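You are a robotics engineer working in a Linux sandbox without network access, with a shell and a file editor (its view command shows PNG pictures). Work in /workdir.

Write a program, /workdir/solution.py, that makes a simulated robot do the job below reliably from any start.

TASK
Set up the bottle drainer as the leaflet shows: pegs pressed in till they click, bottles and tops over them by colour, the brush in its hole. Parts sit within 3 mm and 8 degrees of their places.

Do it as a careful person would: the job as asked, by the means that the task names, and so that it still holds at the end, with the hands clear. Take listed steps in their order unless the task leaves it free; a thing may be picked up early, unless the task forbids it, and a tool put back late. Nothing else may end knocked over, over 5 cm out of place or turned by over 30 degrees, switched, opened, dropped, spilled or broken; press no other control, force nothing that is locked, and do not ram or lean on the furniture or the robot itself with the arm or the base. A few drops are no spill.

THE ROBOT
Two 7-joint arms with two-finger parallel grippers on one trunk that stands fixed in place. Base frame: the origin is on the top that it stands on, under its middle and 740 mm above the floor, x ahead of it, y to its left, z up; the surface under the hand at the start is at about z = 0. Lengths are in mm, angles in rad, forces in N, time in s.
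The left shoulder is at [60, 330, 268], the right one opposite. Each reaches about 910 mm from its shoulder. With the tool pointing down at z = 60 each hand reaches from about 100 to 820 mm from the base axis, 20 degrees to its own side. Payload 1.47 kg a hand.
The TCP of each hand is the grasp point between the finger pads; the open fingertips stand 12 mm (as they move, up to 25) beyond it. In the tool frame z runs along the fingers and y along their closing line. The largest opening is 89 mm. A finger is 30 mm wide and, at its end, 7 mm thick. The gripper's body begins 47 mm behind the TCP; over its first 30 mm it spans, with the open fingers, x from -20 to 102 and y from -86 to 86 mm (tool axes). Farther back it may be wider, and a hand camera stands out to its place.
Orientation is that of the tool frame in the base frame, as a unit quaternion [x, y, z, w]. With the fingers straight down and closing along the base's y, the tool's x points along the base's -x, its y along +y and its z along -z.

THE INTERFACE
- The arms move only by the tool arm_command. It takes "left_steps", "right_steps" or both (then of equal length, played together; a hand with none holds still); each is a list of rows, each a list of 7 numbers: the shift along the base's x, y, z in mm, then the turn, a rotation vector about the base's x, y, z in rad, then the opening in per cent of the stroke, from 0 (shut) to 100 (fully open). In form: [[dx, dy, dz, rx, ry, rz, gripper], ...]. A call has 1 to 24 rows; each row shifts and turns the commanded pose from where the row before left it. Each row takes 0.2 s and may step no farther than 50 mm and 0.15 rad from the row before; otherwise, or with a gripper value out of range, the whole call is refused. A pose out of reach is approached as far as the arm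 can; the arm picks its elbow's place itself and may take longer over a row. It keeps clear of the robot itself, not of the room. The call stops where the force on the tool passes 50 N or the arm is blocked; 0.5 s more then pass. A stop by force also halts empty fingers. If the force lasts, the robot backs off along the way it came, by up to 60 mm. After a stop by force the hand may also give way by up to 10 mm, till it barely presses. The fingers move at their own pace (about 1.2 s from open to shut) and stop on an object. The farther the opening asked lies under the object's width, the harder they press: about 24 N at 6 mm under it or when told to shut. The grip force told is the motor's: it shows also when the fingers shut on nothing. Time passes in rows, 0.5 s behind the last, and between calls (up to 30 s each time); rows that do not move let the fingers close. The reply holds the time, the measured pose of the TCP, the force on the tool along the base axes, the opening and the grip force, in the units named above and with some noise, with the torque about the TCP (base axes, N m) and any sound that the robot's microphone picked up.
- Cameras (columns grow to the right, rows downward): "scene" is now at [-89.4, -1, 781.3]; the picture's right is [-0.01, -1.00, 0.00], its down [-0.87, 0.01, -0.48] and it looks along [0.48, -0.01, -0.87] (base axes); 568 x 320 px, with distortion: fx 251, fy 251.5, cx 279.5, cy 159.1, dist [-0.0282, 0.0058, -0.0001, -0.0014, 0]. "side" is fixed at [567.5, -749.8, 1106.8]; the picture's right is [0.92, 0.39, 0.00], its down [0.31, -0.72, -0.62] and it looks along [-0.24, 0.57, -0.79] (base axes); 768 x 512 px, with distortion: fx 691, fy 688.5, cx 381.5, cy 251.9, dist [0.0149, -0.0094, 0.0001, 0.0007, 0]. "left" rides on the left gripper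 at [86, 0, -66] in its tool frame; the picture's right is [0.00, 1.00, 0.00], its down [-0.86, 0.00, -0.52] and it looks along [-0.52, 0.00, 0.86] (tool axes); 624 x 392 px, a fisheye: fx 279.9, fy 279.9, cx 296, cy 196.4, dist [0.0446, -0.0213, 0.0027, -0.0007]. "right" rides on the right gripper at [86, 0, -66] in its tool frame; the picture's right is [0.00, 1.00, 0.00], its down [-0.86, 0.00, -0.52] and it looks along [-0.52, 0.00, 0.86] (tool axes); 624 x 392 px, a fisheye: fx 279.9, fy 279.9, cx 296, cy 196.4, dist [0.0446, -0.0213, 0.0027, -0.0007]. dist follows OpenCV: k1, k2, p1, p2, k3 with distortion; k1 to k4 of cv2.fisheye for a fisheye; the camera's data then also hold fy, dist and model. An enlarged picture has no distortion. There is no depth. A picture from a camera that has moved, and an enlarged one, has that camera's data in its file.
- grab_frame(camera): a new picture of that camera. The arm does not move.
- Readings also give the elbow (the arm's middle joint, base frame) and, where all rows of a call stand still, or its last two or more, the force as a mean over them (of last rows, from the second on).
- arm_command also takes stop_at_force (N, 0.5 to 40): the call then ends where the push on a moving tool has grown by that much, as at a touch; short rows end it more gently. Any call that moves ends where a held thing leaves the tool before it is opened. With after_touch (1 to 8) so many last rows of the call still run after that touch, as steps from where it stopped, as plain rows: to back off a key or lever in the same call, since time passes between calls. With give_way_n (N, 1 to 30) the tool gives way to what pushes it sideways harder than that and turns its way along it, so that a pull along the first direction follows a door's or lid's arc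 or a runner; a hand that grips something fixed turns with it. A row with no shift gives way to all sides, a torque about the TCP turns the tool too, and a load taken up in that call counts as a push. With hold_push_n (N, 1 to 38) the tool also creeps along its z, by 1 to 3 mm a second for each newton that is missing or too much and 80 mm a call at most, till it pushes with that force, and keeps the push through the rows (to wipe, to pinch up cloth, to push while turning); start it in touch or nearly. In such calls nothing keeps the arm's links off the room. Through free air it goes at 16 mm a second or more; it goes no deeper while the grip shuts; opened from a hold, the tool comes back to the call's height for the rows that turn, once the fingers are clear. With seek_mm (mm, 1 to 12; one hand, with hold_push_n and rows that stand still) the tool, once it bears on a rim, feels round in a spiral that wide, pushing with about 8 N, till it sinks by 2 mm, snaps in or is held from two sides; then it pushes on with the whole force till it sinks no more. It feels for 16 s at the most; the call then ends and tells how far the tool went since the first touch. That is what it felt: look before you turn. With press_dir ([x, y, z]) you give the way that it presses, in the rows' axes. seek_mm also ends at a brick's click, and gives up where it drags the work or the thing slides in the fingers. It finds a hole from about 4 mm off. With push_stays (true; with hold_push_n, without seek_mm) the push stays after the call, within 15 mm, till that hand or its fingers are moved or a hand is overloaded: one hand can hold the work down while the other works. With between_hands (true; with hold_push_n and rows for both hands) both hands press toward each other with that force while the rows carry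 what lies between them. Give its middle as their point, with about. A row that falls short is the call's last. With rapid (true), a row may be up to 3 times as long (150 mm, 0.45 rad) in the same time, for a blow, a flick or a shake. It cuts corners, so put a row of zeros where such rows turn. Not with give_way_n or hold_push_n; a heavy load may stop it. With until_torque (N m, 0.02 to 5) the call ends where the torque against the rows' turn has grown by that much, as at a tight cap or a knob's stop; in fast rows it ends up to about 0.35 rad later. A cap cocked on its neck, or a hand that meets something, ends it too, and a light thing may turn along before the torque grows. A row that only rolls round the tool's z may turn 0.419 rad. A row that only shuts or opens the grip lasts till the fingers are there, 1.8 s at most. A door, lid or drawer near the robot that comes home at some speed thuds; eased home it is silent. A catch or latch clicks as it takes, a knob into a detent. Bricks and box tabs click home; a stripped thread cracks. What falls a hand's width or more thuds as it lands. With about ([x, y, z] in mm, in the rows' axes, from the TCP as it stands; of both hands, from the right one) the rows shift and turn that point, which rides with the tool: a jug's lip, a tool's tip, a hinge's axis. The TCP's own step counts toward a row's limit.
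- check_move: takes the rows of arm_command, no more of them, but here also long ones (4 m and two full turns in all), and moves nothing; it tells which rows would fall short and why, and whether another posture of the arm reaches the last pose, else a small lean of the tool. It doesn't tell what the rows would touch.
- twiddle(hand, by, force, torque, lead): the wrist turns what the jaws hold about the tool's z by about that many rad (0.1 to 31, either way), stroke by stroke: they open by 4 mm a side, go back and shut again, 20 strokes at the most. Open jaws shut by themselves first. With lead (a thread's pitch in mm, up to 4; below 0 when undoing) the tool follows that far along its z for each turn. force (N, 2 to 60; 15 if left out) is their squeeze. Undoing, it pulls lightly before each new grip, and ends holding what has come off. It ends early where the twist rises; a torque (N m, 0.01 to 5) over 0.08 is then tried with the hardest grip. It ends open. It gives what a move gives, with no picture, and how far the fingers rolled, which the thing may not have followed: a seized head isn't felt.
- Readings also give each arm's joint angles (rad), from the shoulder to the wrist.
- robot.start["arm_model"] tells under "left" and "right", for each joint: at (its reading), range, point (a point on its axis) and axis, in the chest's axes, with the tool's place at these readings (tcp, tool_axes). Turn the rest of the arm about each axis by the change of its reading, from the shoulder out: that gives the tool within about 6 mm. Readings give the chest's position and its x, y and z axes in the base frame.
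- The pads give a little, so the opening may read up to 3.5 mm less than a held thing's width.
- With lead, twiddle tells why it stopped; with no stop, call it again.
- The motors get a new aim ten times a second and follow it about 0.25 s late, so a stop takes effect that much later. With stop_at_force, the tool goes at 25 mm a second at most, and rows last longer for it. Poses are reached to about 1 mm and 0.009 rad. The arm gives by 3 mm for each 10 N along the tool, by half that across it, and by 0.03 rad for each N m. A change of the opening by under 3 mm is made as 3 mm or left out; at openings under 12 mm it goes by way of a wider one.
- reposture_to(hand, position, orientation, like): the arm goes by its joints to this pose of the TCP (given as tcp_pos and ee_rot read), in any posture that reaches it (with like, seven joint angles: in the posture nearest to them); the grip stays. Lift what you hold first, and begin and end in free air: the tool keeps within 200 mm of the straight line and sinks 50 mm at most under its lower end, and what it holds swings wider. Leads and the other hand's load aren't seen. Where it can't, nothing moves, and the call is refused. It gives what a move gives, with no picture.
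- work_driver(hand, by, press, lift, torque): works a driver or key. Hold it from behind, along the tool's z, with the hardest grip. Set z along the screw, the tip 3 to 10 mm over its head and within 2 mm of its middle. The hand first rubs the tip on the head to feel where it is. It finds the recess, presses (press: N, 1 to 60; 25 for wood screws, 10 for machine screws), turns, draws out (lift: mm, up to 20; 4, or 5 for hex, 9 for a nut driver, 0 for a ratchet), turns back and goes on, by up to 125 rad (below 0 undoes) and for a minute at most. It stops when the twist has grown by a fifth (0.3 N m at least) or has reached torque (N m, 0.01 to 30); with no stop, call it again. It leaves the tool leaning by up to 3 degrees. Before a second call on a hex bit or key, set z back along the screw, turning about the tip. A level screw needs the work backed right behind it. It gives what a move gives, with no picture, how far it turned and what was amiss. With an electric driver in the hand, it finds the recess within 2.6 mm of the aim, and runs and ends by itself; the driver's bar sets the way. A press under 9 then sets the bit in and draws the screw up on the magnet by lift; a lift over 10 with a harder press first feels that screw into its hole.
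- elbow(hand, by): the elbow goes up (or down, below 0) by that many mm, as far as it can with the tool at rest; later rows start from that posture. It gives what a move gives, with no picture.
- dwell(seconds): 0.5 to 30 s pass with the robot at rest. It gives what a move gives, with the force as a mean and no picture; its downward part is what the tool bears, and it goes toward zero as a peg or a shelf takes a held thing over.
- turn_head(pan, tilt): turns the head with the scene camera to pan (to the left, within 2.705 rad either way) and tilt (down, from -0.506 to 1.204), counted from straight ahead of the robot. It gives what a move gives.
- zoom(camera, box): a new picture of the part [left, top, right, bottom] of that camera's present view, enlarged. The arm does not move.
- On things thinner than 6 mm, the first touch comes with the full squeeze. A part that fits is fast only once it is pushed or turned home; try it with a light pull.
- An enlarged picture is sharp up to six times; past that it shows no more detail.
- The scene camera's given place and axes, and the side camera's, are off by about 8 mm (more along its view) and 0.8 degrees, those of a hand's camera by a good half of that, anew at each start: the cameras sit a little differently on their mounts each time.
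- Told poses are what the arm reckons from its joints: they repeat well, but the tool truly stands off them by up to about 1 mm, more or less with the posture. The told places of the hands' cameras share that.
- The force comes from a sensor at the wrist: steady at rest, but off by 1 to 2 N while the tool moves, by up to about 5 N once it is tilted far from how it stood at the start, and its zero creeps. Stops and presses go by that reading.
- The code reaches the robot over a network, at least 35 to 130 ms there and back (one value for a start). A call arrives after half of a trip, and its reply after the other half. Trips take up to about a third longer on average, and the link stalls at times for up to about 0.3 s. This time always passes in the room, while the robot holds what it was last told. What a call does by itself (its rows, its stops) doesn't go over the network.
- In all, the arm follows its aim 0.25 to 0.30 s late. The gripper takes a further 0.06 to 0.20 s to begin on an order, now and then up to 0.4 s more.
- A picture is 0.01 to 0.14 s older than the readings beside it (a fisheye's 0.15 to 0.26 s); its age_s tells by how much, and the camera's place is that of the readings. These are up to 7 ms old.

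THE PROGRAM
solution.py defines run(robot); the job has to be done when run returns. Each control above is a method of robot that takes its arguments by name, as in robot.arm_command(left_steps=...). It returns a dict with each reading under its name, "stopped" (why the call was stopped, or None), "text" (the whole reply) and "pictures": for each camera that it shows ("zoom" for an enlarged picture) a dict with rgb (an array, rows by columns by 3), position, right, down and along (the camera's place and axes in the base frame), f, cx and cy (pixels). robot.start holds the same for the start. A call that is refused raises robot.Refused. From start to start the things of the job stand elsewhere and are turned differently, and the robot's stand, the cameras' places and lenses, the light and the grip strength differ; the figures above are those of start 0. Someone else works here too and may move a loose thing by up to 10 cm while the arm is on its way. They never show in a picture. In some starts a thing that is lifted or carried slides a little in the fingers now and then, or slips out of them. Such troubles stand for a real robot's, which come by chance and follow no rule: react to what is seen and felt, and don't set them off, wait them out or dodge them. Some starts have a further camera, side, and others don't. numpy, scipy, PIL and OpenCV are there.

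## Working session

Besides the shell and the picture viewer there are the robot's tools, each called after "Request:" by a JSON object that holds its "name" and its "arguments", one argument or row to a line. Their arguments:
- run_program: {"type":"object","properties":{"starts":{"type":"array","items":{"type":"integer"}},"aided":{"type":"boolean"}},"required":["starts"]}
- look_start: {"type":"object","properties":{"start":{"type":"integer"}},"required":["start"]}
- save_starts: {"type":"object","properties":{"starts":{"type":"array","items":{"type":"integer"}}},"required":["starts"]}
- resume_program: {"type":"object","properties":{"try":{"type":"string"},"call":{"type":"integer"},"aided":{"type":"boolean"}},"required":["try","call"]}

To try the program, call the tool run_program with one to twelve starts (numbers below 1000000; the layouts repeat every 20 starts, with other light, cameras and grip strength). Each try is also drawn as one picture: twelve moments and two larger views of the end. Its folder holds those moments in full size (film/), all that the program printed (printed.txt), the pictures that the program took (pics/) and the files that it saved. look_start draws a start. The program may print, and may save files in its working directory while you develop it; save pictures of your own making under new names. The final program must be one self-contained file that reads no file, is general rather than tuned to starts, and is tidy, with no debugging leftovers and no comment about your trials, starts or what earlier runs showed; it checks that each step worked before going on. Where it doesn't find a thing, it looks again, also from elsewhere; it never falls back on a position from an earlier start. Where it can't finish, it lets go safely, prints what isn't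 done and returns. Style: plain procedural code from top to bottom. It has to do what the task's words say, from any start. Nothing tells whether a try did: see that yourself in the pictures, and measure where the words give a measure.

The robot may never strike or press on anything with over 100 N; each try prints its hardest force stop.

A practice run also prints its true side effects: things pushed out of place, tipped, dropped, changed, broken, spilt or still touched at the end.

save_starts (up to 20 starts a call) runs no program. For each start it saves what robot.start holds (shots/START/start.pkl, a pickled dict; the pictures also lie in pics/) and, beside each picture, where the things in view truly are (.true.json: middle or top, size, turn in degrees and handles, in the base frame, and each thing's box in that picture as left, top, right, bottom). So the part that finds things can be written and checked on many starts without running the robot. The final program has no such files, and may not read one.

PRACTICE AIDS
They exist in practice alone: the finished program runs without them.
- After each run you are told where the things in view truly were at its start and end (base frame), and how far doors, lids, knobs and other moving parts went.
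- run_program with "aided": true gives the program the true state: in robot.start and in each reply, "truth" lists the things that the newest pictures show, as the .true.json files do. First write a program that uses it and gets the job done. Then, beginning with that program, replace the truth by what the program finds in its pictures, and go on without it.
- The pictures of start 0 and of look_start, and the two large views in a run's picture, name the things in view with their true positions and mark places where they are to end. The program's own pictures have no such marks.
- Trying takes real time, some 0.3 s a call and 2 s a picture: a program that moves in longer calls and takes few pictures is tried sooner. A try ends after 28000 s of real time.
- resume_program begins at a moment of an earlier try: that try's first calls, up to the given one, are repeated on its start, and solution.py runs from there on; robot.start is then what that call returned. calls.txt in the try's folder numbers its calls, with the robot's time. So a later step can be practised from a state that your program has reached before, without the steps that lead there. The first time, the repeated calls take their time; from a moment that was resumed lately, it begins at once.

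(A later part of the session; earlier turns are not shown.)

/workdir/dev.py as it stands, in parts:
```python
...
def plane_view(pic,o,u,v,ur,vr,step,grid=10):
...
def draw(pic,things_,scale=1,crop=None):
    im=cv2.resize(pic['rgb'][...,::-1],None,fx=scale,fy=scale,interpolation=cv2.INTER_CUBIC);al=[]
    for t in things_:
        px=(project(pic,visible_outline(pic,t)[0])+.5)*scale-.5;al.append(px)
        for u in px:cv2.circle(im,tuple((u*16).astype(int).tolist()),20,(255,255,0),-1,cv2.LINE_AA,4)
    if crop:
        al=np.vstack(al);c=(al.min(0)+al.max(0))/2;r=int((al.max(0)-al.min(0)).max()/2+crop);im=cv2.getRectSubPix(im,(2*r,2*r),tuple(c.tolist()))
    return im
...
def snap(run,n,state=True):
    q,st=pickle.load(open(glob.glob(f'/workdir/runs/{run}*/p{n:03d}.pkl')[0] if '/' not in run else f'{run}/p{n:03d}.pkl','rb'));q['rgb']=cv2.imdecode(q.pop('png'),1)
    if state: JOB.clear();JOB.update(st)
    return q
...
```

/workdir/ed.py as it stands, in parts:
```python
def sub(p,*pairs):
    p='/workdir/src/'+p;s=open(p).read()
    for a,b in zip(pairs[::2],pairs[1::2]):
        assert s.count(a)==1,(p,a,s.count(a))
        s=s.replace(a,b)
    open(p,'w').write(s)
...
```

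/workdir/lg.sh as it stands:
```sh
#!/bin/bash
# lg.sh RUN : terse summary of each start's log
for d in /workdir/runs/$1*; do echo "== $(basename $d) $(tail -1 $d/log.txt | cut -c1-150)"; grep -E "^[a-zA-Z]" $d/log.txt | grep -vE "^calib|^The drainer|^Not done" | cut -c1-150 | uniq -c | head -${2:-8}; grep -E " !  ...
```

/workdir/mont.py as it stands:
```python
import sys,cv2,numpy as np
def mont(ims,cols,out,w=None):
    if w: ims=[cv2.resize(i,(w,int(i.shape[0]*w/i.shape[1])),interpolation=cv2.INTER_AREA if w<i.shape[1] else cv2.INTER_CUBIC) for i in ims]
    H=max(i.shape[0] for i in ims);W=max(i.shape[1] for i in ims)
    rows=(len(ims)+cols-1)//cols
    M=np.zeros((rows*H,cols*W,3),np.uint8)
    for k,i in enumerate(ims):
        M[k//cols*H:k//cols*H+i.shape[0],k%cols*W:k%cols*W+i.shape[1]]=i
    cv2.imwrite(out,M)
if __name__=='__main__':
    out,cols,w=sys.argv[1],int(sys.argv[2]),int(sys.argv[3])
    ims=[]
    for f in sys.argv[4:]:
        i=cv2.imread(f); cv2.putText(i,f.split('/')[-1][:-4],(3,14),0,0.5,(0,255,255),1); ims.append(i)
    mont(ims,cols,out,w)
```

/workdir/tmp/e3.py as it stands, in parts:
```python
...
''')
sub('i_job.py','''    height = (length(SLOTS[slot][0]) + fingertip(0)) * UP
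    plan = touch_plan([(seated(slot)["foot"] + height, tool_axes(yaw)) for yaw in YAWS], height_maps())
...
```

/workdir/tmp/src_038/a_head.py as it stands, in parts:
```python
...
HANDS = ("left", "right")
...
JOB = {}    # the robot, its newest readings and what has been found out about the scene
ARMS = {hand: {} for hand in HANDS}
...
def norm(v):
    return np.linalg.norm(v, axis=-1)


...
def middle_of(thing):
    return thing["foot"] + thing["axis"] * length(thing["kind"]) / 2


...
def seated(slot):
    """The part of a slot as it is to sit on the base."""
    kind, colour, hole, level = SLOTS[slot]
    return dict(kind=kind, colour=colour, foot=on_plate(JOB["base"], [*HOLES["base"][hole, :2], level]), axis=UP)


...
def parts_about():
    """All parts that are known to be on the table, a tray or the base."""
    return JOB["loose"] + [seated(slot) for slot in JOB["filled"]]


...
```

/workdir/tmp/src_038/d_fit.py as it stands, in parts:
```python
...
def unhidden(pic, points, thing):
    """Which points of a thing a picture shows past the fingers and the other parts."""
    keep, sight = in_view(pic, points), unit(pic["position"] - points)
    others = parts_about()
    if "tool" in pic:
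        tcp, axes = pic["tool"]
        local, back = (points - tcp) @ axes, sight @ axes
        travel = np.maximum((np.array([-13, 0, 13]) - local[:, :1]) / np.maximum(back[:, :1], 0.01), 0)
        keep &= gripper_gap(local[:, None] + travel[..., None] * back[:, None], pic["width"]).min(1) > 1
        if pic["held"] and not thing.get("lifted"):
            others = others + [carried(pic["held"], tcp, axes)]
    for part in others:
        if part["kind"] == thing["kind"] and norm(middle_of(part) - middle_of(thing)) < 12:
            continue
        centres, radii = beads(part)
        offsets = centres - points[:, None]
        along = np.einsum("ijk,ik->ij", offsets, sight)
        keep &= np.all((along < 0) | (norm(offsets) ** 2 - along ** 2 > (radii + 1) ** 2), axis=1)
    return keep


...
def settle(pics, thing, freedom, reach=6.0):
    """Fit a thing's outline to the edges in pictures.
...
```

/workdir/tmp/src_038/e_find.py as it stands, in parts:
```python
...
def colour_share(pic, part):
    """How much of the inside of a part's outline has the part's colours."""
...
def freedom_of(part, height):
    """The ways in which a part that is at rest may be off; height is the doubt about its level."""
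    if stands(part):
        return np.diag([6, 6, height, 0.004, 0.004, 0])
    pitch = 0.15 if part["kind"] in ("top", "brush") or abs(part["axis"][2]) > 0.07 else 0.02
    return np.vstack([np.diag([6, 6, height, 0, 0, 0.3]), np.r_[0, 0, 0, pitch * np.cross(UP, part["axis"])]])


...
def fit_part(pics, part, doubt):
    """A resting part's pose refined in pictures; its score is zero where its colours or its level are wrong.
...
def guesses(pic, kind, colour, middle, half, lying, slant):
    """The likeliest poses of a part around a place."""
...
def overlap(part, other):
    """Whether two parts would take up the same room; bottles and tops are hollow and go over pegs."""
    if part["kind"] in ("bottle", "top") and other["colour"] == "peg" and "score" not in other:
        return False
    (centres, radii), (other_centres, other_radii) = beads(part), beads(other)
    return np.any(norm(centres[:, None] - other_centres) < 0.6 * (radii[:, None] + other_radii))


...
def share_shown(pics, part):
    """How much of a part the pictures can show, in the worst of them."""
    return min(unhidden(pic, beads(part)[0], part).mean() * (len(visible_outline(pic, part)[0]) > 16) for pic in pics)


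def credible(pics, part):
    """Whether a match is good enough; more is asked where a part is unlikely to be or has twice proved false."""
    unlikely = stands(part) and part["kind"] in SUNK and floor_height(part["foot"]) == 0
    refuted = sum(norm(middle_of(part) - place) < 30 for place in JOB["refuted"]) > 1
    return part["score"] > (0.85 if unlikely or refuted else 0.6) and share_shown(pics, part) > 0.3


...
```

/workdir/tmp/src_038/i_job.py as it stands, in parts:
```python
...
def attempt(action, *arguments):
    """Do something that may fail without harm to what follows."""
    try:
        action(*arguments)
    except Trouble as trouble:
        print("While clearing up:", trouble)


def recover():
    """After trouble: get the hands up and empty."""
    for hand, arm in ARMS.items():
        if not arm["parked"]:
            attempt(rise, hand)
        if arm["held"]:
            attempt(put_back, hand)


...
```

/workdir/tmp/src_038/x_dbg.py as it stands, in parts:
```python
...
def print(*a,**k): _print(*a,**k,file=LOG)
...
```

```bash
cd /workdir; ./lg.sh 039 14; grep -nE "check |DROP" runs/039_start117/log.txt | cut -c1-200
```

```text
== 039_start117 The drainer is set up.
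      1 DROPS {2, 4, 7, 11, 12}
      1 long peg in hole 3: the long peg slipped out of the fingers
      1 short peg in hole 4: the fingers met something on their way to the short peg
      1 short peg in hole 5: the fingers did not shut on the short peg
      1 short peg in hole 5: the short peg slipped out of the fingers
      1 green bottle: the bottle slipped out of the fingers
      1 blue top: the top slipped out of the fingers
      1 blue top: the top is not where it was
      3 blue top: the fingers met something on their way to the top
      1 yellow brush: the brush slipped out of the fingers
  306 #195   ! thud None [376.5 297.8 219.7] [-0.3  0.  -0.3]
  856 #482   ! thud None [192.2 368.4 165.6] [ 0.1  0.  -0.9]
 1281 #772   ! thud None [396.    6.3 251.2] [ 0.6 -0.8  0.1]
 1823 #1122   ! thud None [292.7 -27.2 225.7] [ 1.7 -0.1 -0.3]
 2411 #1440   ! thud None [430.1 226.1 303.9] [ 1.   0.  -0.9]
== 039_start76 The drainer is set up.
      1 DROPS {0, 4, 6, 11, 12}
      1 long peg in hole 1: the long peg slipped out of the fingers
      1 short peg in hole 5: the short peg slipped out of the fingers
      1 pink bottle: the bottle slipped out of the fingers
      1 pink top: the fingers did not shut on the top
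      1 blue top: the top slipped out of the fingers
      1 yellow brush: the brush slipped out of the fingers
      1 yellow brush: the brush does not go into its place
      2 While clearing up: the brush cannot be carried there
      2 yellow brush: the fingers met something on their way to the brush
  150 #78   ! thud None [329.7 228.  197.5] [-0.1 -0.2  0.3]
  518 #327   ! thud, thud None [339.3  91.2 196.9] [-0.2 -2.7  1.2]
  889 #547   ! thud None [ 353.6 -211.5  250.5] [-0.3  0.1  0.3]
 1806 #1086   ! thud None [439.1 107.9 263.8] [ 0.5 -1.7  0.2]
 2066 #1225   ! thud None [331.3  16.8 243.5] [ 0.2 -1.9 -0.1]
== 039_start77 Not done: long peg in hole 3, short peg in hole 6, yellow brush
      1 DROPS {0, 3, 7, 10, 12}
      1 long peg in hole 1: the long peg slipped out of the fingers
      3 long peg in hole 3: there is no way to take the long peg
      1 FAILED slot 2
      1 short peg in hole 4: the fingers met something on their way to the short peg
      1 short peg in hole 4: the short peg slipped out of the fingers
      2 short peg in hole 6: the fingers did not shut on the short peg
      1 short peg in hole 6: the left hand does not get over that place
      1 FAILED slot 5
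      1 green bottle: the bottle slipped out of the fingers
      1 green top: the top slipped out of the fingers
      1 yellow brush: the brush slipped out of the fingers
      1 yellow brush: the left hand does not get over that place
      1 yellow brush: the right hand does not get over that place
  147 #74   ! thud None [370.  240.3 199.8] [0.3 0.3 0.1]
 1610 #700   ! thud None [304.3 259.2 170.6] [0.2 1.  0.6]
 2997 #1457   ! thud None [337.4  87.9 251.4] [ 0.   0.1 -1. ]
 3331 #1678   ! thud None [302.5  37.7 229. ] [-0.8  1.2 -0.3]
 3554 #1810   ! thud None [243.7  -6.7 304. ] [-0.5  1.1  0.2]
 3808 #1950   ! thud None [211.6  -8.7 139.6] [-0.4  1.1 -0.2]
 4284 #2229   ! None stopped in row 1 (right hand): the held thing left the tool; the commanded pose is now the [ -55.4 -189.7   68.4] [ 0.5 -0.5 -2.3]
 4410 #2341   ! thud None [204.6 -27.4 164.3] [ 0.1  0.4 -2.4]
== 039_start82 The drainer is set up.
      1 DROPS {1, 3, 6, 9, 12}
      1 long peg in hole 2: the long peg slipped out of the fingers
      1 short peg in hole 4: the short peg slipped out of the fingers
      1 short peg in hole 6: the fingers did not shut on the short peg
      1 pink bottle: the bottle slipped out of the fingers
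      1 pink top: the top slipped out of the fingers
      1 yellow brush: the brush slipped out of the fingers
  214 #127   ! thud None [331.8  62.2 238.8] [ 0.  -0.9  0.7]
  457 #289   ! thud None [319.5 159.2 174.3] [-1.3 -0.8  1.3]
 1249 #797   ! thud None [429.4 -62.3 224.4] [ 0.2 -0.3  1.1]
 1542 #983   ! thud None [389.8 228.6 306.3] [ 0.2 -1.3  0.8]
== 039_start86 Not done: green bottle
      1 DROPS {1, 3, 7, 11, 12}
      1 long peg in hole 2: the long peg slipped out of the fingers
      1 long peg in hole 3: the right hand does not get over that place
      1 long peg in hole 3: the fingers met something on their way to the long peg
      1 short peg in hole 4: the short peg slipped out of the fingers
      1 short peg in hole 6: the right hand does not get over that place
      1 green bottle: the bottle slipped out of the fingers
      1 green bottle: the part is nowhere to be seen
      1 FAILED slot 7
      1 blue top: the top slipped out of the fingers
      1 yellow brush: the brush slipped out of the fingers
      1 yellow brush: the brush is not where it was
      1 yellow brush: the fingers met something on their way to the brush
      1 yellow brush: the brush is not where it was
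  208 #123   ! thud None [321.3  51.4 210.1] [ 0.2  0.6 -0.2]
 1000 #443   ! thud None [ 172.4 -116.7  171.3] [-0.2 -0.5  0.3]
 1488 #771   ! thud None [244.5 -32.1 229.6] [-0.2 -0.7  1. ]
 2448 #1293   ! thud None [ 339.6 -153.   212.7] [-0.6 -1.9  0. ]
 3232 #1687   ! thud None [434.8  16.4 263.5] [ 0.7 -0.6  0.3]
 3236 #1688   ! thud None [434.8  16.3 263.5] [ 0.7 -0.5  0.3]
55:DROPS {2, 4, 7, 11, 12}
100:  306 #194 DROP long peg 3 6
241:  856 #481 DROP short peg 3 6
334:     check pi bottle m[382.1 152.9  79.9] a[  1.  -0. 100.] s0.95 off [ 0.4  1.  -0.1] TRUE d[-0.1  0.1  0.1] tilt0 z[27.0, 133.0]
346: 1281 #771 DROP bottle 13 16
382:     check gr bottle m[334.3  84.8  80.5] a[  1.   1. 100.] s0.93 off [-0.9 -0.6  0.5] TRUE d[ 0.7  1.2 -0.5] tilt0 z[27.0, 133.0]
432:     check bl bottle m[291.5  21.8  80.5] a[  1.   1. 100.] s0.93 off [1.9 2.3 0.5] TRUE d[ 0.5  1.2 -0.5] tilt0 z[27.0, 133.0]
466:     check bl bottle m[290.1  21.3  79.6] a[  0.  -0. 100.] s0.92 off [ 0.2  0.4 -0.4] TRUE d[-0.1  0.7  0.4] tilt0 z[27.0, 133.0]
500:     check pi top m[319.9 195.   52.5] a[ -2.  -0. 100.] s0.89 off [ 0.5 -0.5 -0.1] TRUE d[0.1 0.  0.5] tilt0 z[27.0, 78.0]
527:     check gr top m[274.6 129.4  51.7] a[ -1.   1. 100.] s0.85 off [ 1.1 -0.5 -0.9] TRUE d[-0.6  0.6  1.3] tilt0 z[27.0, 78.0]
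543: 1823 #1121 DROP top 7 10
706:     check bl top m[228.   64.4  52.9] a[ -1.   1. 100.] s0.84 off [0.5 1.4 0.3] TRUE d[0.  1.6 0.1] tilt0 z[27.0, 78.0]
718: 2411 #1439 DROP brush 8 11
745:     check ye brush m[214.3 -17.5  81.9] a[ -9.  -3. 100.] s0.94 off [-5.8 -1.6 -0.1] TRUE d[-0.3  0.5  0.1] tilt6 z[6.0, 159.0]
766:     check ye brush m[220.2 -15.9  82. ] a[ -0.   0. 100.] s0.99 off [-0.1  0.  -0. ] TRUE d[-0.2  0.9  0. ] tilt0 z[7.0, 157.0]
```

```bash
cd /workdir && L=runs/039_start86/log.txt; n=$(grep -n "DROP bottle" $L | cut -d: -f1); sed -n "$((n-8)),$((n+22))p" $L | cut -c1-210; cat dev.py | head -60
```

```text
 1454 #751 fill (6) -> True
 1454 #751 PLAN gr bottle m[ 444.1 -346.    57. ] a[  0.   0. 100.] s0.95 right cost 0.4 w61 pick ([ 444.1 -346.    92.4],yaw0/t-0) place ([244.4 -32.  115.4],yaw45/t0) 
 1463 #755 photo 97 right
 1467 #758 photo 98 right
 1467 #758 close_look (gr bottle m[ 444.1 -346.    57. ] a[  0.   0. 100.] s0.95,right,[ 444.1 -346.    92.4],yaw0/t-0,[ 444.1 -346.   158.9],[-0.  -0.2  0.   2.5 -0.   0.9 -0. ]) -> gr bottle m[ 444.4 -345.7  
 1478 #765 descend (right,[ 444.5 -345.6   92.3],yaw0/t-0) -> True
 1480 #766 grip (right,gr bottle m[ 444.4 -345.7   56.9] a[ -0.   0. 100.] s0.93,[ 444.5 -345.6   92.3],yaw0/t-0, bottle m[ 0.   0.  35.4] a[   0.    0. -100.] s0.00) -> None
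 1482 #768 take (gr bottle m[ 444.1 -346.    57. ] a[  0.   0. 100.] s0.95,{}) -> True
 1482 #769 DROP bottle 26 29
 1488 #771   ! thud None [244.5 -32.1 229.6] [-0.2 -0.7  1. ]
 1492 #772 travel RAISED the bottle slipped out of the fingers
 1492 #772 install (right,7) RAISED the bottle slipped out of the fingers
green bottle: the bottle slipped out of the fingers
 1498 #776 photo 99 right
 1502 #779 photo 100 right
        base m[278.  -65.1   0. ] a[100.   9.   0.] s0.99
 1502 #779 look_at ([244.5 -32.1   0. ],0) missing ['bottle green'] doubt []
 1517 #783 photo 101 right
 1521 #786 photo 102 right
        base m[278.  -64.7   0. ] a[100.   9.   0.] s0.99
 1521 #786 look_at ([244.5 -32.1   0. ],1.6) missing ['bottle green'] doubt []
 1537 #790 photo 103 right
 1541 #793 photo 104 right
        base m[277.8 -64.8   0. ] a[100.   9.   0.] s0.99
 1541 #793 look_at ([244.5 -32.1   0. ],-1.6) missing ['bottle green'] doubt []
 1556 #795 reposture (right,[ 150. -540.  380.],yaw109/t0,[-0.1 -1.  -0.5  2.2 -0.4  1.9 -2.4]) -> None
 1563 #799 photo 105 left
 1568 #802 photo 106 left
        tray m[348.6 280.6   0. ] a[   4. -100.    0.] s0.99
 1568 #802 look_at ([310. 320.   0.],0) missing ['bottle green'] doubt []
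 1572 #804 reposture (left,[150. 540. 380.],yaw-109/t0,[-0.1 -1.  -0.5  2.2 -0.4  1.9 -2.4]) -> None
import json,glob,pickle,sys
exec(''.join(open(f).read() for f in sorted(glob.glob('/workdir/src/[a-w]_*.py'))))
from mont import mont
np.set_printoptions(precision=2,suppress=True,linewidth=200)
def load(f):
    f=f[:-4] if f.endswith('.png') else f
    c={k:(np.array(v,float) if isinstance(v,list) else v) for k,v in json.load(open(f+'.json')).items()}
    c['rgb']=cv2.imread(f+'.png')[...,::-1].copy();c['axes']=np.c_[c['right'],c['down'],c['along']];return c
def truth(s):
    T={}
    for f in glob.glob(f'/workdir/shots/{s%20}/pics/*.true.json'):
        for t in json.load(open(f))['things']: T[(t['name'],tuple(t.get('centre',[0])))]=t
    return list(T.values())
def things(name,T): return [t for t in T if t['name']==name]
def plane_view(pic,o,u,v,ur,vr,step,grid=10):
    U,V=np.meshgrid(np.arange(ur[0],ur[1],step),np.arange(vr[1],vr[0],-step))
    im=sample(pic,pic['rgb'],o+U[...,None]*u+V[...,None]*v)[...,::-1].copy();ov=im.copy()
    for a in range(int(np.ceil(ur[0]/grid))*grid,int(ur[1]),grid):
        x=int(round((a-ur[0])/step));cv2.line(ov,(x,0),(x,9999),(255,255,0),1)
        if a%(2*grid)==0:cv2.putText(im,str(a),(x,10),0,.35,(0,0,255));cv2.putText(ov,str(a),(x,10),0,.35,(0,0,255))
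    for a in range(int(np.ceil(vr[0]/grid))*grid,int(vr[1]),grid):
        y=int(round((vr[1]-a)/step));cv2.line(ov,(0,y),(9999,y),(255,255,0),1);cv2.putText(im,str(a),(0,y),0,.35,(0,0,255));cv2.putText(ov,str(a),(0,y),0,.35,(0,0,255))
    return cv2.addWeighted(im,.75,ov,.25,0)
KIND={'long peg':'long peg','short peg':'short peg','teat brush':'brush'}
def kind_of(n): return KIND.get(n) or ('bottle' if 'baby' in n else 'top' if 'bottle top' in n else None)
def true_part(t,h=0):
    k=kind_of(t['name']);a=UP if t['tilt']<45 else heading(h);c=np.array(t['centre'],float)
    if t['tilt']<45:c[2]=t['foot_top_z'][0]+length(k)/2
    return dict(kind=k,colour=t['name'].split()[0] if k in('bottle','top') else None,foot=c-a*length(k)/2,axis=a)
def draw(pic,things_,scale=1,crop=None):
    im=cv2.resize(pic['rgb'][...,::-1],None,fx=scale,fy=scale,interpolation=cv2.INTER_CUBIC);al=[]
    for t in things_:
        px=(project(pic,visible_outline(pic,t)[0])+.5)*scale-.5;al.append(px)
        for u in px:cv2.circle(im,tuple((u*16).astype(int).tolist()),20,(255,255,0),-1,cv2.LINE_AA,4)
    if crop:
        al=np.vstack(al);c=(al.min(0)+al.max(0))/2;r=int((al.max(0)-al.min(0)).max()/2+crop);im=cv2.getRectSubPix(im,(2*r,2*r),tuple(c.tolist()))
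    return im
def data(pat='01[23]_*'):
    for f in sorted(glob.glob(f'/workdir/runs/{pat}/d.pkl')):yield f.split('/')[-2],pickle.load(open(f,'rb'))
def fresh(name=None,D=None):
    JOB.clear();JOB.update(loose=[],filled=[],wood={})
    if name:
        JOB['wood']={k:v[1:] for k,v in pickle.load(open(f'/workdir/runs/{name}/ref.pkl','rb')).items()}
        for v in D.values():
            if isinstance(v,dict) and 'tool' in v:v.update(width=89,held=None)
def true_plate(t,kind): return dict(kind=kind,foot=np.array([*t['centre'][:2],0.]),axis=heading(np.radians(t['yaw'])))
def yaw_of(p): return np.degrees(np.arctan2(p['axis'][1],p['axis'][0]))
def offline(s):
    class R0: start=pickle.load(open(f'/workdir/shots/{s%20}/start.pkl','rb'))
    wake(R0);T=truth(s);JOB['base']=true_plate(things('drainer base',T)[0],'base')
    L=things('drainer leaflet',T)
    if L:JOB['leaflet']=true_plate(L[0],'leaflet');JOB['leaflet']['foot'][0]-=96
    lp=things('long peg',T);tr=dict(kind='tray',foot=np.r_[np.mean([t['centre'][:2] for t in lp],0),0],axis=heading(np.radians(lp[0]['yaw'])));tr['foot']=on_plate(tr,[0,-10,0]);JOB['tray']=tr
    return T
def tilt_of(R): return np.degrees(np.arctan2(R[2,0],-R[2,2]))

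def snap(run,n,state=True):
    q,st=pickle.load(open(glob.glob(f'/workdir/runs/{run}*/p{n:03d}.pkl')[0] if '/' not in run else f'{run}/p{n:03d}.pkl','rb'));q['rgb']=cv2.imdecode(q.pop('png'),1)
    if state: JOB.clear();JOB.update(st)
    return q
```

```bash
cd /workdir && cat > tmp/t86.py <<'EOF'
from dev import *
for a,b in ((99,100),(101,102),(103,104)):
    p1=snap('039_start86',a);p2=snap('039_start86',b);JOB['refuted']=[]
    for h in HANDS: ARMS[h]['held']=None
    pics=[p1,p2];g=seated(7)
    s=settle(pics,g,freedom_of(g,3));print('direct',middle_of(s),s['score'],[colour_share(p,s) for p in pics],share_shown(pics,s))
    f=fit_part(pics,g,3);print(' fit',middle_of(f),f['score'],credible(pics,f),[overlap(f,k) for k in parts_about()].count(True))
    for p in pics:
        for q in guesses(p,'bottle','green',np.array([244.,-32,0]),190,False,0):
            f=fit_part(pics,q,3);print('   guess',middle_of(q),'->',middle_of(f),round(f['score'],2))
    if a==99: cv2.imwrite('tmp/m.png',np.hstack([cv2.resize(draw(p,[s],1,150),(450,450)) for p in pics]))
EOF
./py tmp/t86.py
```

```text
direct [243.41 -31.23  80.58] 0.9449305980873318 [np.float32(0.4946077), np.float32(0.5289262)] 0.21052631578947367
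 fit [243.35 -31.3   80.12] 0.9450452653832981 False 0
   guess [243. -30.  82.] -> [243.35 -31.31  80.12] 0.95
   guess [243. -42.  82.] -> [243.9  -36.14  87.75] 0.0
   guess [243. -54.  82.] -> [245.74 -48.63  85.94] 0.0
   guess [246. -30.  82.] -> [243.35 -31.31  80.12] 0.95
   guess [234. -36.  82.] -> [239.15 -33.    87.57] 0.0
   guess [222. -39.  82.] -> [216.83 -39.06  78.6 ] 0.0
   guess [255. -24.  82.] -> [243.36 -31.3   80.21] 0.94
   guess [210. -33.  82.] -> [214.71 -30.9   82.76] 0.0
   guess [213. -45.  82.] -> [216.67 -39.15  78.71] 0.0
direct [243.43 -31.17  79.72] 0.9384479181860312 [np.float32(0.679362), np.float32(0.49419603)] 0.21052631578947367
 fit [243.39 -31.14  79.98] 0.9382097525661351 False 0
   guess [252. -30.  82.] -> [243.39 -31.14  79.97] 0.94
   guess [240. -33.  82.] -> [243.39 -31.14  79.98] 0.94
   guess [264. -27.  82.] -> [258.16 -28.21  84.11] 0.0
   guess [228. -30.  82.] -> [239.26 -31.33  75.04] 0.0
   guess [243. -30.  82.] -> [243.39 -31.14  79.98] 0.94
   guess [249. -42.  82.] -> [247.22 -38.46  85.  ] 0.0
   guess [255. -51.  82.] -> [250.62 -43.63  86.55] 0.0
direct [242.89 -31.35  79.41] 0.9447272707644426 [np.float32(0.5215913), np.float32(0.45510602)] 0.21052631578947367
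 fit [242.98 -31.42  79.93] 0.9427109891818691 False 0
   guess [246. -30.  82.] -> [242.98 -31.42  79.93] 0.94
   guess [234. -33.  82.] -> [238.53 -31.42  83.19] 0.0
   guess [258. -33.  82.] -> [243.   -31.42  80.  ] 0.94
   guess [213. -27.  82.] -> [217.93 -28.65  80.8 ] 0.0
   guess [252. -42.  82.] -> [245.1  -36.21  72.68] 0.0
   guess [243. -33.  82.] -> [242.98 -31.42  79.93] 0.94
   guess [240. -21.  82.] -> [241.14 -27.09  85.66] 0.0
   guess [249. -42.  82.] -> [245.04 -36.28  73.53] 0.0
   guess [213.  18.  55.] -> [209.85  23.13  52.93] 0.0
   guess [228.   0.  82.] -> [228.01  -2.6   82.64] 0.0
   guess [219.   9.  55.] -> [218.12   9.75  54.62] 0.0
   guess [231.   9.  55.] -> [231.88   5.77  54.98] 0.0
```

View /workdir/tmp/m.png

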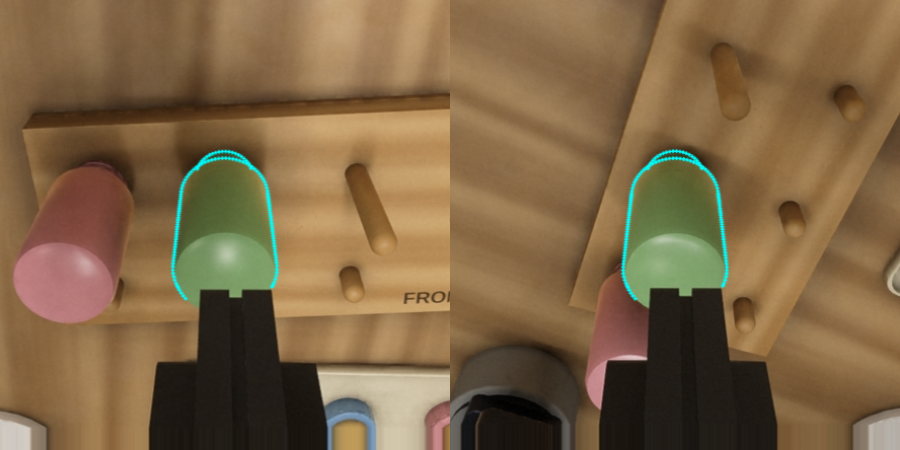

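```bash
cd /workdir && cat > tmp/e40.py <<'EOF'
from ed import *
sub('d_fit.py',
'''        if part["kind"] == thing["kind"] and norm(middle_of(part) - middle_of(thing)) < 12:
            continue
''','''        itself = part["kind"] == thing["kind"] and norm(middle_of(part) - middle_of(thing)) < 12
        inside = thing["kind"] in ("bottle", "top") and norm((part["foot"] - thing["foot"])[:2]) < 15
        if itself or inside:
            continue
''')
sub('i_job.py','''            attempt(rise, hand)
''','''            attempt(rise if arm["held"] else withdraw, hand)
''')
EOF
./py tmp/e40.py; ./py tmp/t86.py | grep -A0 " fit"; L=runs/039_start77/log.txt; a=$(grep -n "fill (4)" $L | cut -d: -f1); b=$(grep -n "FAILED slot 5" $L | cut -d: -f1); sed -n "${a},${b}p" $L | grep -vE "photo|reposture|verdict|^      |descend|take \(|close_look" | cut -c1-230 | head -70
```

```text
 fit [243.35 -31.3   80.12] 0.9450452653832981 True 0
--
 fit [243.39 -31.14  79.98] 0.9382097525661351 True 0
--
 fit [242.98 -31.42  79.93] 0.9427109891818691 True 0
 1884 #891 fill (4) -> True
 1884 #891 push_plan (pe short peg m[318.6 257.3   7.4] a[ 78. -62.   4.] s0.80) -> ([ 7.5 13.   0. ],left,[297.2 257.6  34.6],yaw-30/t-0,[297.2 257.6 170.3],[ 0.2 -0.7 -0.1  2.8  0.2  1.1 -0.5])
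 1912 #908   TEXT arm_command stopped in row 4 (left hand): the force on the tool changed by as much as was asked; the commanded pose now lies on the row's line, as far along as the tool got
 1912 #908   ! None stopped in row 4 (left hand): the force on the tool changed by as much as was asked; the c [297.8 261.6  34.1] [0.  0.8 0.5]
 1917 #911 push_out (pe short peg m[318.6 257.3   7.4] a[ 78. -62.   4.] s0.80) -> True
 1926 #917 look_at ([326.3 271.3   0. ],0) missing [] doubt []
 1926 #917 lying pe long peg m[518.3 199.6   7.2] a[  1. 100.   1.] s0.90 TRUE d[-1.3 -1.6 -0.2] tilt90 z[-3.0, 17.0]
 1926 #917 lying pe short peg m[319.7 257.7   9.7] a[ 80. -59.  15.] s0.83 TRUE d[-1.7 -1.7 -2.7] tilt90 z[-2.0, 15.0]
 1926 #917 push_plan (pe short peg m[319.7 257.7   9.7] a[ 80. -59.  15.] s0.83) -> ([ 7.5 13.   0. ],left,[297.5 256.7  34.6],yaw150/t0,[297.5 256.7 170.3],[ 0.2 -0.7 -0.1  2.8  0.2  1.1  2.7])
 1952 #925 push_out (pe short peg m[319.7 257.7   9.7] a[ 80. -59.  15.] s0.83) -> True
 1952 #925 push_plan (pe short peg m[316.7 258.5  10.7] a[ 78. -63.  -1.] s0.76) -> ([ 6.  10.4  0. ],left,[292.3 253.6  33.7],yaw-30/t0,[292.3 253.6 169.4],[ 0.3 -0.8 -0.   2.9  0.   1.1 -0.2])
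 1966 #932 push_out (pe short peg m[316.7 258.5  10.7] a[ 78. -63.  -1.] s0.76) -> True
 1966 #932 PLAN pe short peg m[320.2 257.5  10.7] a[ 79. -62.   1.] s0.86 left cost 8.5 w13 pick ([311.2 264.6  36.4],yaw142/t40) place ([401.7 344.1  36.7],yaw94/t40) station pe short peg m[402.5 332.9  10.9] a[   7. -100.    0.]
 1993 #945 grip (left,pe short peg m[319.  256.7  10.8] a[ 77. -64.   1.] s0.77,[310.1 264.   36.5],yaw140/t40, short peg m[-25.2   0.   12.5] a[-76.   0. -64.] s0.00) RAISED the fingers did not shut on the short peg
short peg in hole 6: the fingers did not shut on the short peg
 2008 #954 look_at ([319.  256.7   0. ],0) missing [] doubt []
 2008 #954 lying pe long peg m[518.5 199.4   7.4] a[  -1. -100.   -2.] s0.89 TRUE d[-1.5 -1.4 -0.4] tilt90 z[-3.0, 17.0]
 2008 #954 lying pe short peg m[322.6 259.7   7.4] a[ 82. -58.   6.] s0.85 TRUE d[-1.6 -0.7 -0.4] tilt90 z[-3.0, 17.0]
 2008 #954 push_plan (pe short peg m[322.6 259.7   7.4] a[ 82. -58.   6.] s0.85) -> ([-6.  10.4  0. ],left,[351.5 247.   34.6],yaw30/t-0,[351.5 247.  170.3],[-0.4 -0.7  0.5  2.8  0.7  1.   0.2])
 2041 #968   TEXT arm_command stopped in row 6 (left hand): the force on the tool changed by as much as was asked; the commanded pose now lies on the row's line, as far along as the tool got
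 2041 #968   ! None stopped in row 6 (left hand): the force on the tool changed by as much as was asked; the c [346.5 253.2  35.3] [-0.2  0.7  0.5]
 2046 #971 push_out (pe short peg m[322.6 259.7   7.4] a[ 82. -58.   6.] s0.85) -> True
 2056 #977 look_at ([316.  269.7   0. ],0) missing [] doubt []
 2056 #977 lying pe long peg m[518.4 200.    7.8] a[  0. 100.   2.] s0.88 TRUE d[-1.4 -2.  -0.8] tilt90 z[-3.0, 17.0]
 2056 #977 lying pe short peg m[321.  261.5   7.4] a[ 82. -57.   1.] s0.82 TRUE d[-1.  -0.5 -0.4] tilt90 z[-3.0, 17.0]
 2056 #977 push_plan (pe short peg m[321.  261.5   7.4] a[ 82. -57.   1.] s0.82) -> ([-2.7 10.1  0. ],left,[353.9 247.   34.6],yaw15/t0,[353.9 247.  170.3],[ 0.3 -0.6 -0.1  2.8  0.2  0.9  0.3])
 2088 #989   TEXT arm_command stopped in row 6 (left hand): the force on the tool changed by as much as was asked; the commanded pose now lies on the row's line, as far along as the tool got
 2088 #989   ! None stopped in row 6 (left hand): the force on the tool changed by as much as was asked; the c [350.3 255.5  34.4] [-0.3  0.7  0.4]
 2094 #992 push_out (pe short peg m[321.  261.5   7.4] a[ 82. -57.   1.] s0.82) -> True
 2103 #998 look_at ([317.6 271.4   0. ],0) missing [] doubt []
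 2103 #998 lying pe long peg m[518.2 200.1   7.7] a[  0. 100.   2.] s0.89 TRUE d[-1.2 -2.1 -0.7] tilt90 z[-3.0, 17.0]
 2103 #998 lying pe short peg m[319.1 262.8  10.3] a[ 86. -49.  11.] s0.83 TRUE d[-2.1 -0.8 -3.3] tilt90 z[-3.0, 17.0]
 2103 #998 push_plan (pe short peg m[319.1 262.8  10.3] a[ 86. -49.  11.] s0.83) -> ([-2.7 10.1  0. ],left,[352.  248.3  34.6],yaw-165/t-0,[352.  248.3 170.3],[ 0.6 -0.7 -0.5  2.8 -0.1  0.9 -2.6])
 2141 #1016   TEXT arm_command stopped in row 6 (left hand): the force on the tool changed by as much as was asked; the commanded pose now lies on the row's line, as far along as the tool got
 2141 #1016   ! None stopped in row 6 (left hand): the force on the tool changed by as much as was asked; the c [347.9 255.8  35.9] [-0.3  0.7  0.3]
 2147 #1019 push_out (pe short peg m[319.1 262.8  10.3] a[ 86. -49.  11.] s0.83) -> True
 2160 #1026 look_at ([315.7 272.1   0. ],0) missing [] doubt []
 2160 #1026 lying pe long peg m[518.3 200.1   7.9] a[  0. 100.   3.] s0.88 TRUE d[-1.3 -2.1 -0.9] tilt90 z[-3.0, 17.0]
 2160 #1026 lying pe short peg m[317.8 263.8   9.2] a[ 88. -48.   3.] s0.84 TRUE d[-1.8 -0.8 -2.2] tilt90 z[-3.0, 17.0]
 2160 #1026 push_plan (pe short peg m[317.8 263.8   9.2] a[ 88. -48.   3.] s0.84) -> ([-5.2  9.1  0. ],left,[350.8 253.4  34.6],yaw-150/t0,[350.8 253.4 170.3],[ 0.1 -0.7  0.   2.8  0.3  0.8 -2.7])
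 2197 #1042   TEXT arm_command stopped in row 6 (left hand): the force on the tool changed by as much as was asked; the commanded pose now lies on the row's line, as far along as the tool got
 2197 #1042   ! None stopped in row 6 (left hand): the force on the tool changed by as much as was asked; the c [345.8 262.   35. ] [-0.4  0.8  0.2]
 2203 #1045 push_out (pe short peg m[317.8 263.8   9.2] a[ 88. -48.   3.] s0.84) -> True
 2215 #1052 look_at ([312.2 273.    0. ],0) missing [] doubt []
 2215 #1052 lying pe long peg m[517.9 200.2   8.1] a[ -0. 100.   4.] s0.88 TRUE d[-0.9 -2.2 -1.1] tilt90 z[-3.0, 17.0]
 2215 #1052 lying pe short peg m[315.7 265.2   9.6] a[ 89. -46.   2.] s0.84 TRUE d[-1.7 -0.2 -2.6] tilt90 z[-3.0, 17.0]
 2215 #1052 push_plan (pe short peg m[315.7 265.2   9.6] a[ 89. -46.   2.] s0.84) -> ([10.1 -2.7  0. ],left,[277.6 256.1  27.3],yaw-105/t0,[277.6 256.1 170.3],[-0.9 -0.8  0.7  2.7 -2.4 -1.   0.6])
 2259 #1072 push_out (pe short peg m[315.7 265.2   9.6] a[ 89. -46.   2.] s0.84) -> True
 2272 #1079 look_at ([323.7 261.1   0. ],0) missing [] doubt []
 2272 #1079 lying pe long peg m[518.2 199.3   8. ] a[  -1. -100.   -3.] s0.88 TRUE d[-1.2 -1.3 -1. ] tilt90 z[-3.0, 17.0]
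 2272 #1079 lying pe short peg m[315.1 265.2   7.4] a[ 89. -46.   6.] s0.84 TRUE d[-1.1 -0.2 -0.4] tilt90 z[-3.0, 17.0]
 2272 #1079 push_plan (pe short peg m[315.1 265.2   7.4] a[ 89. -46.   6.] s0.84) -> ([ 9.1 -5.3  0. ],left,[285.5 268.   30.3],yaw-120/t40,[285.5 268.  173.3],[ 0.  -0.4 -0.2  2.7  0.4  1.4 -2.5])
 2310 #1095 push_out (pe short peg m[315.1 265.2   7.4] a[ 89. -46.   6.] s0.84) -> True
 2322 #1102 look_at ([323.4 260.6   0. ],0) missing [] doubt []
 2322 #1102 lying pe long peg m[518.  199.3   8.3] a[  -1. -100.   -3.] s0.89 TRUE d[-1.  -1.3 -1.3] tilt90 z[-3.0, 17.0]
 2322 #1102 lying pe short peg m[315.1 265.1   7.6] a[ 88. -47.   4.] s0.85 TRUE d[-1.1 -0.1 -0.6] tilt90 z[-3.0, 17.0]
 2322 #1102 push_plan (pe short peg m[315.1 265.1   7.6] a[ 88. -47.   4.] s0.85) -> ([ 2.7 10.1  0. ],left,[290.2 262.5  34.6],yaw-15/t-0,[290.2 262.5 170.3],[ 0.2 -0.8 -0.1  2.9  0.2  1.1 -0.3])
 2358 #1119   TEXT arm_command stopped in row 6 (left hand): the force on the tool changed by as much as was asked; the commanded pose now lies on the row's line, as far along as the tool got
 2358 #1119   ! None stopped in row 6 (left hand): the force on the tool changed by as much as was asked; the c [292.8 272.9  35.2] [-0.4  0.9  0.2]
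 2364 #1122 push_out (pe short peg m[315.1 265.1   7.6] a[ 88. -47.   4.] s0.85) -> True
 2373 #1128 look_at ([317.4 276.3   0. ],0) missing [] doubt ['pe short peg m[316.8 268.3   7.3] a[ 87. -50.   4.] s0.79']
 2389 #1134 look_at ([316.8 268.3   0. ],-1.6) missing [] doubt []
 2389 #1134 lying pe long peg m[518.1 200.6   7.6] a[  -1. -100.   -1.] s0.84 TRUE d[-1.1 -2.6 -0.6] tilt90 z[-3.0, 17.0]
 2389 #1134 lying pe short peg m[316.9 269.5   7.3] a[ 85. -52.   4.] s0.79 TRUE d[-0.9 -1.5 -0.3] tilt90 z[-2.0, 15.0]
 2389 #1134 push_plan (pe short peg m[316.9 269.5   7.3] a[ 85. -52.   4.] s0.79) -> ([10.4  6.   0. ],left,[289.6 253.7  27.3],yaw-60/t0,[289.6 253.7 170.3],[ 1.4 -1.3 -0.7  2.9 -0.9  1.5  0.2])
 2424 #1153 push_out (pe short peg m[316.9 269.5   7.3] a[ 85. -52.   4.] s0.79) -> True
 2433 #1159 look_at ([327.3 275.5   0. ],0) missing [] doubt ['pe short peg m[321.8 266.2   7.8] a[ 75. -66.   6.] s0.78']
 2450 #1165 look_at ([321.8 266.2   0. ],-1.6) missing [] doubt []
 2450 #1165 lying pe long peg m[519.8 200.5   7.3] a[  -1. -100.    0.] s0.83 TRUE d[-2.8 -2.5 -0.3] tilt90 z[-3.0, 17.0]
 2450 #1165 lying pe short peg m[321.4 266.9   7.4] a[ 72. -69.   5.] s0.71 TRUE d[-1.4 -0.9 -0.4] tilt90 z[-2.0, 15.0]
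```

```bash
cd /workdir && L=runs/039_start77/log.txt; grep -E "photo" $L | awk '$1>1880 && $1<2060' | head -12; cat > tmp/t77.py <<'EOF'
from dev import *
import re
ns=[int(l.split()[3]) for l in open('runs/039_start77/log.txt') if ' photo ' in l and 1880<float(l.split()[0])<2060]
ims=[]
for n in (ns[1],ns[3],ns[-1]):
    p=snap('039_start77',n)
    ims.append(cv2.resize(plane_view(p,np.array([320.,260,7]),np.array([0,-1.,0]),np.array([1.,0,0]),(-80,80),(-80,80),0.4,20),(420,420)))
print(JOB['tray'],JOB['base'])
cv2.imwrite('tmp/m.png',np.hstack(ims))
EOF
./py tmp/t77.py
```

```text
 1893 #895 photo 123 left
 1897 #898 photo 124 left
 1922 #914 photo 125 left
 1926 #917 photo 126 left
 1948 #922 photo 127 left
 1952 #925 photo 128 left
 1962 #929 photo 129 left
 1966 #932 photo 130 left
 1976 #936 photo 131 left
 1980 #939 photo 132 left
 2004 #951 photo 133 left
 2008 #954 photo 134 left
{'kind': 'tray', 'foot': array([338.83, 383.63,   0.  ]), 'axis': array([ 0.07, -1.  ,  0.  ]), 'score': np.float64(0.9392646234408432)} {'kind': 'base', 'foot': array([291.2 ,  80.94,   0.  ]), 'axis': array([-0.56, -0.83,  0.  ]), 'score': np.float64(0.9042806311622817)}
```

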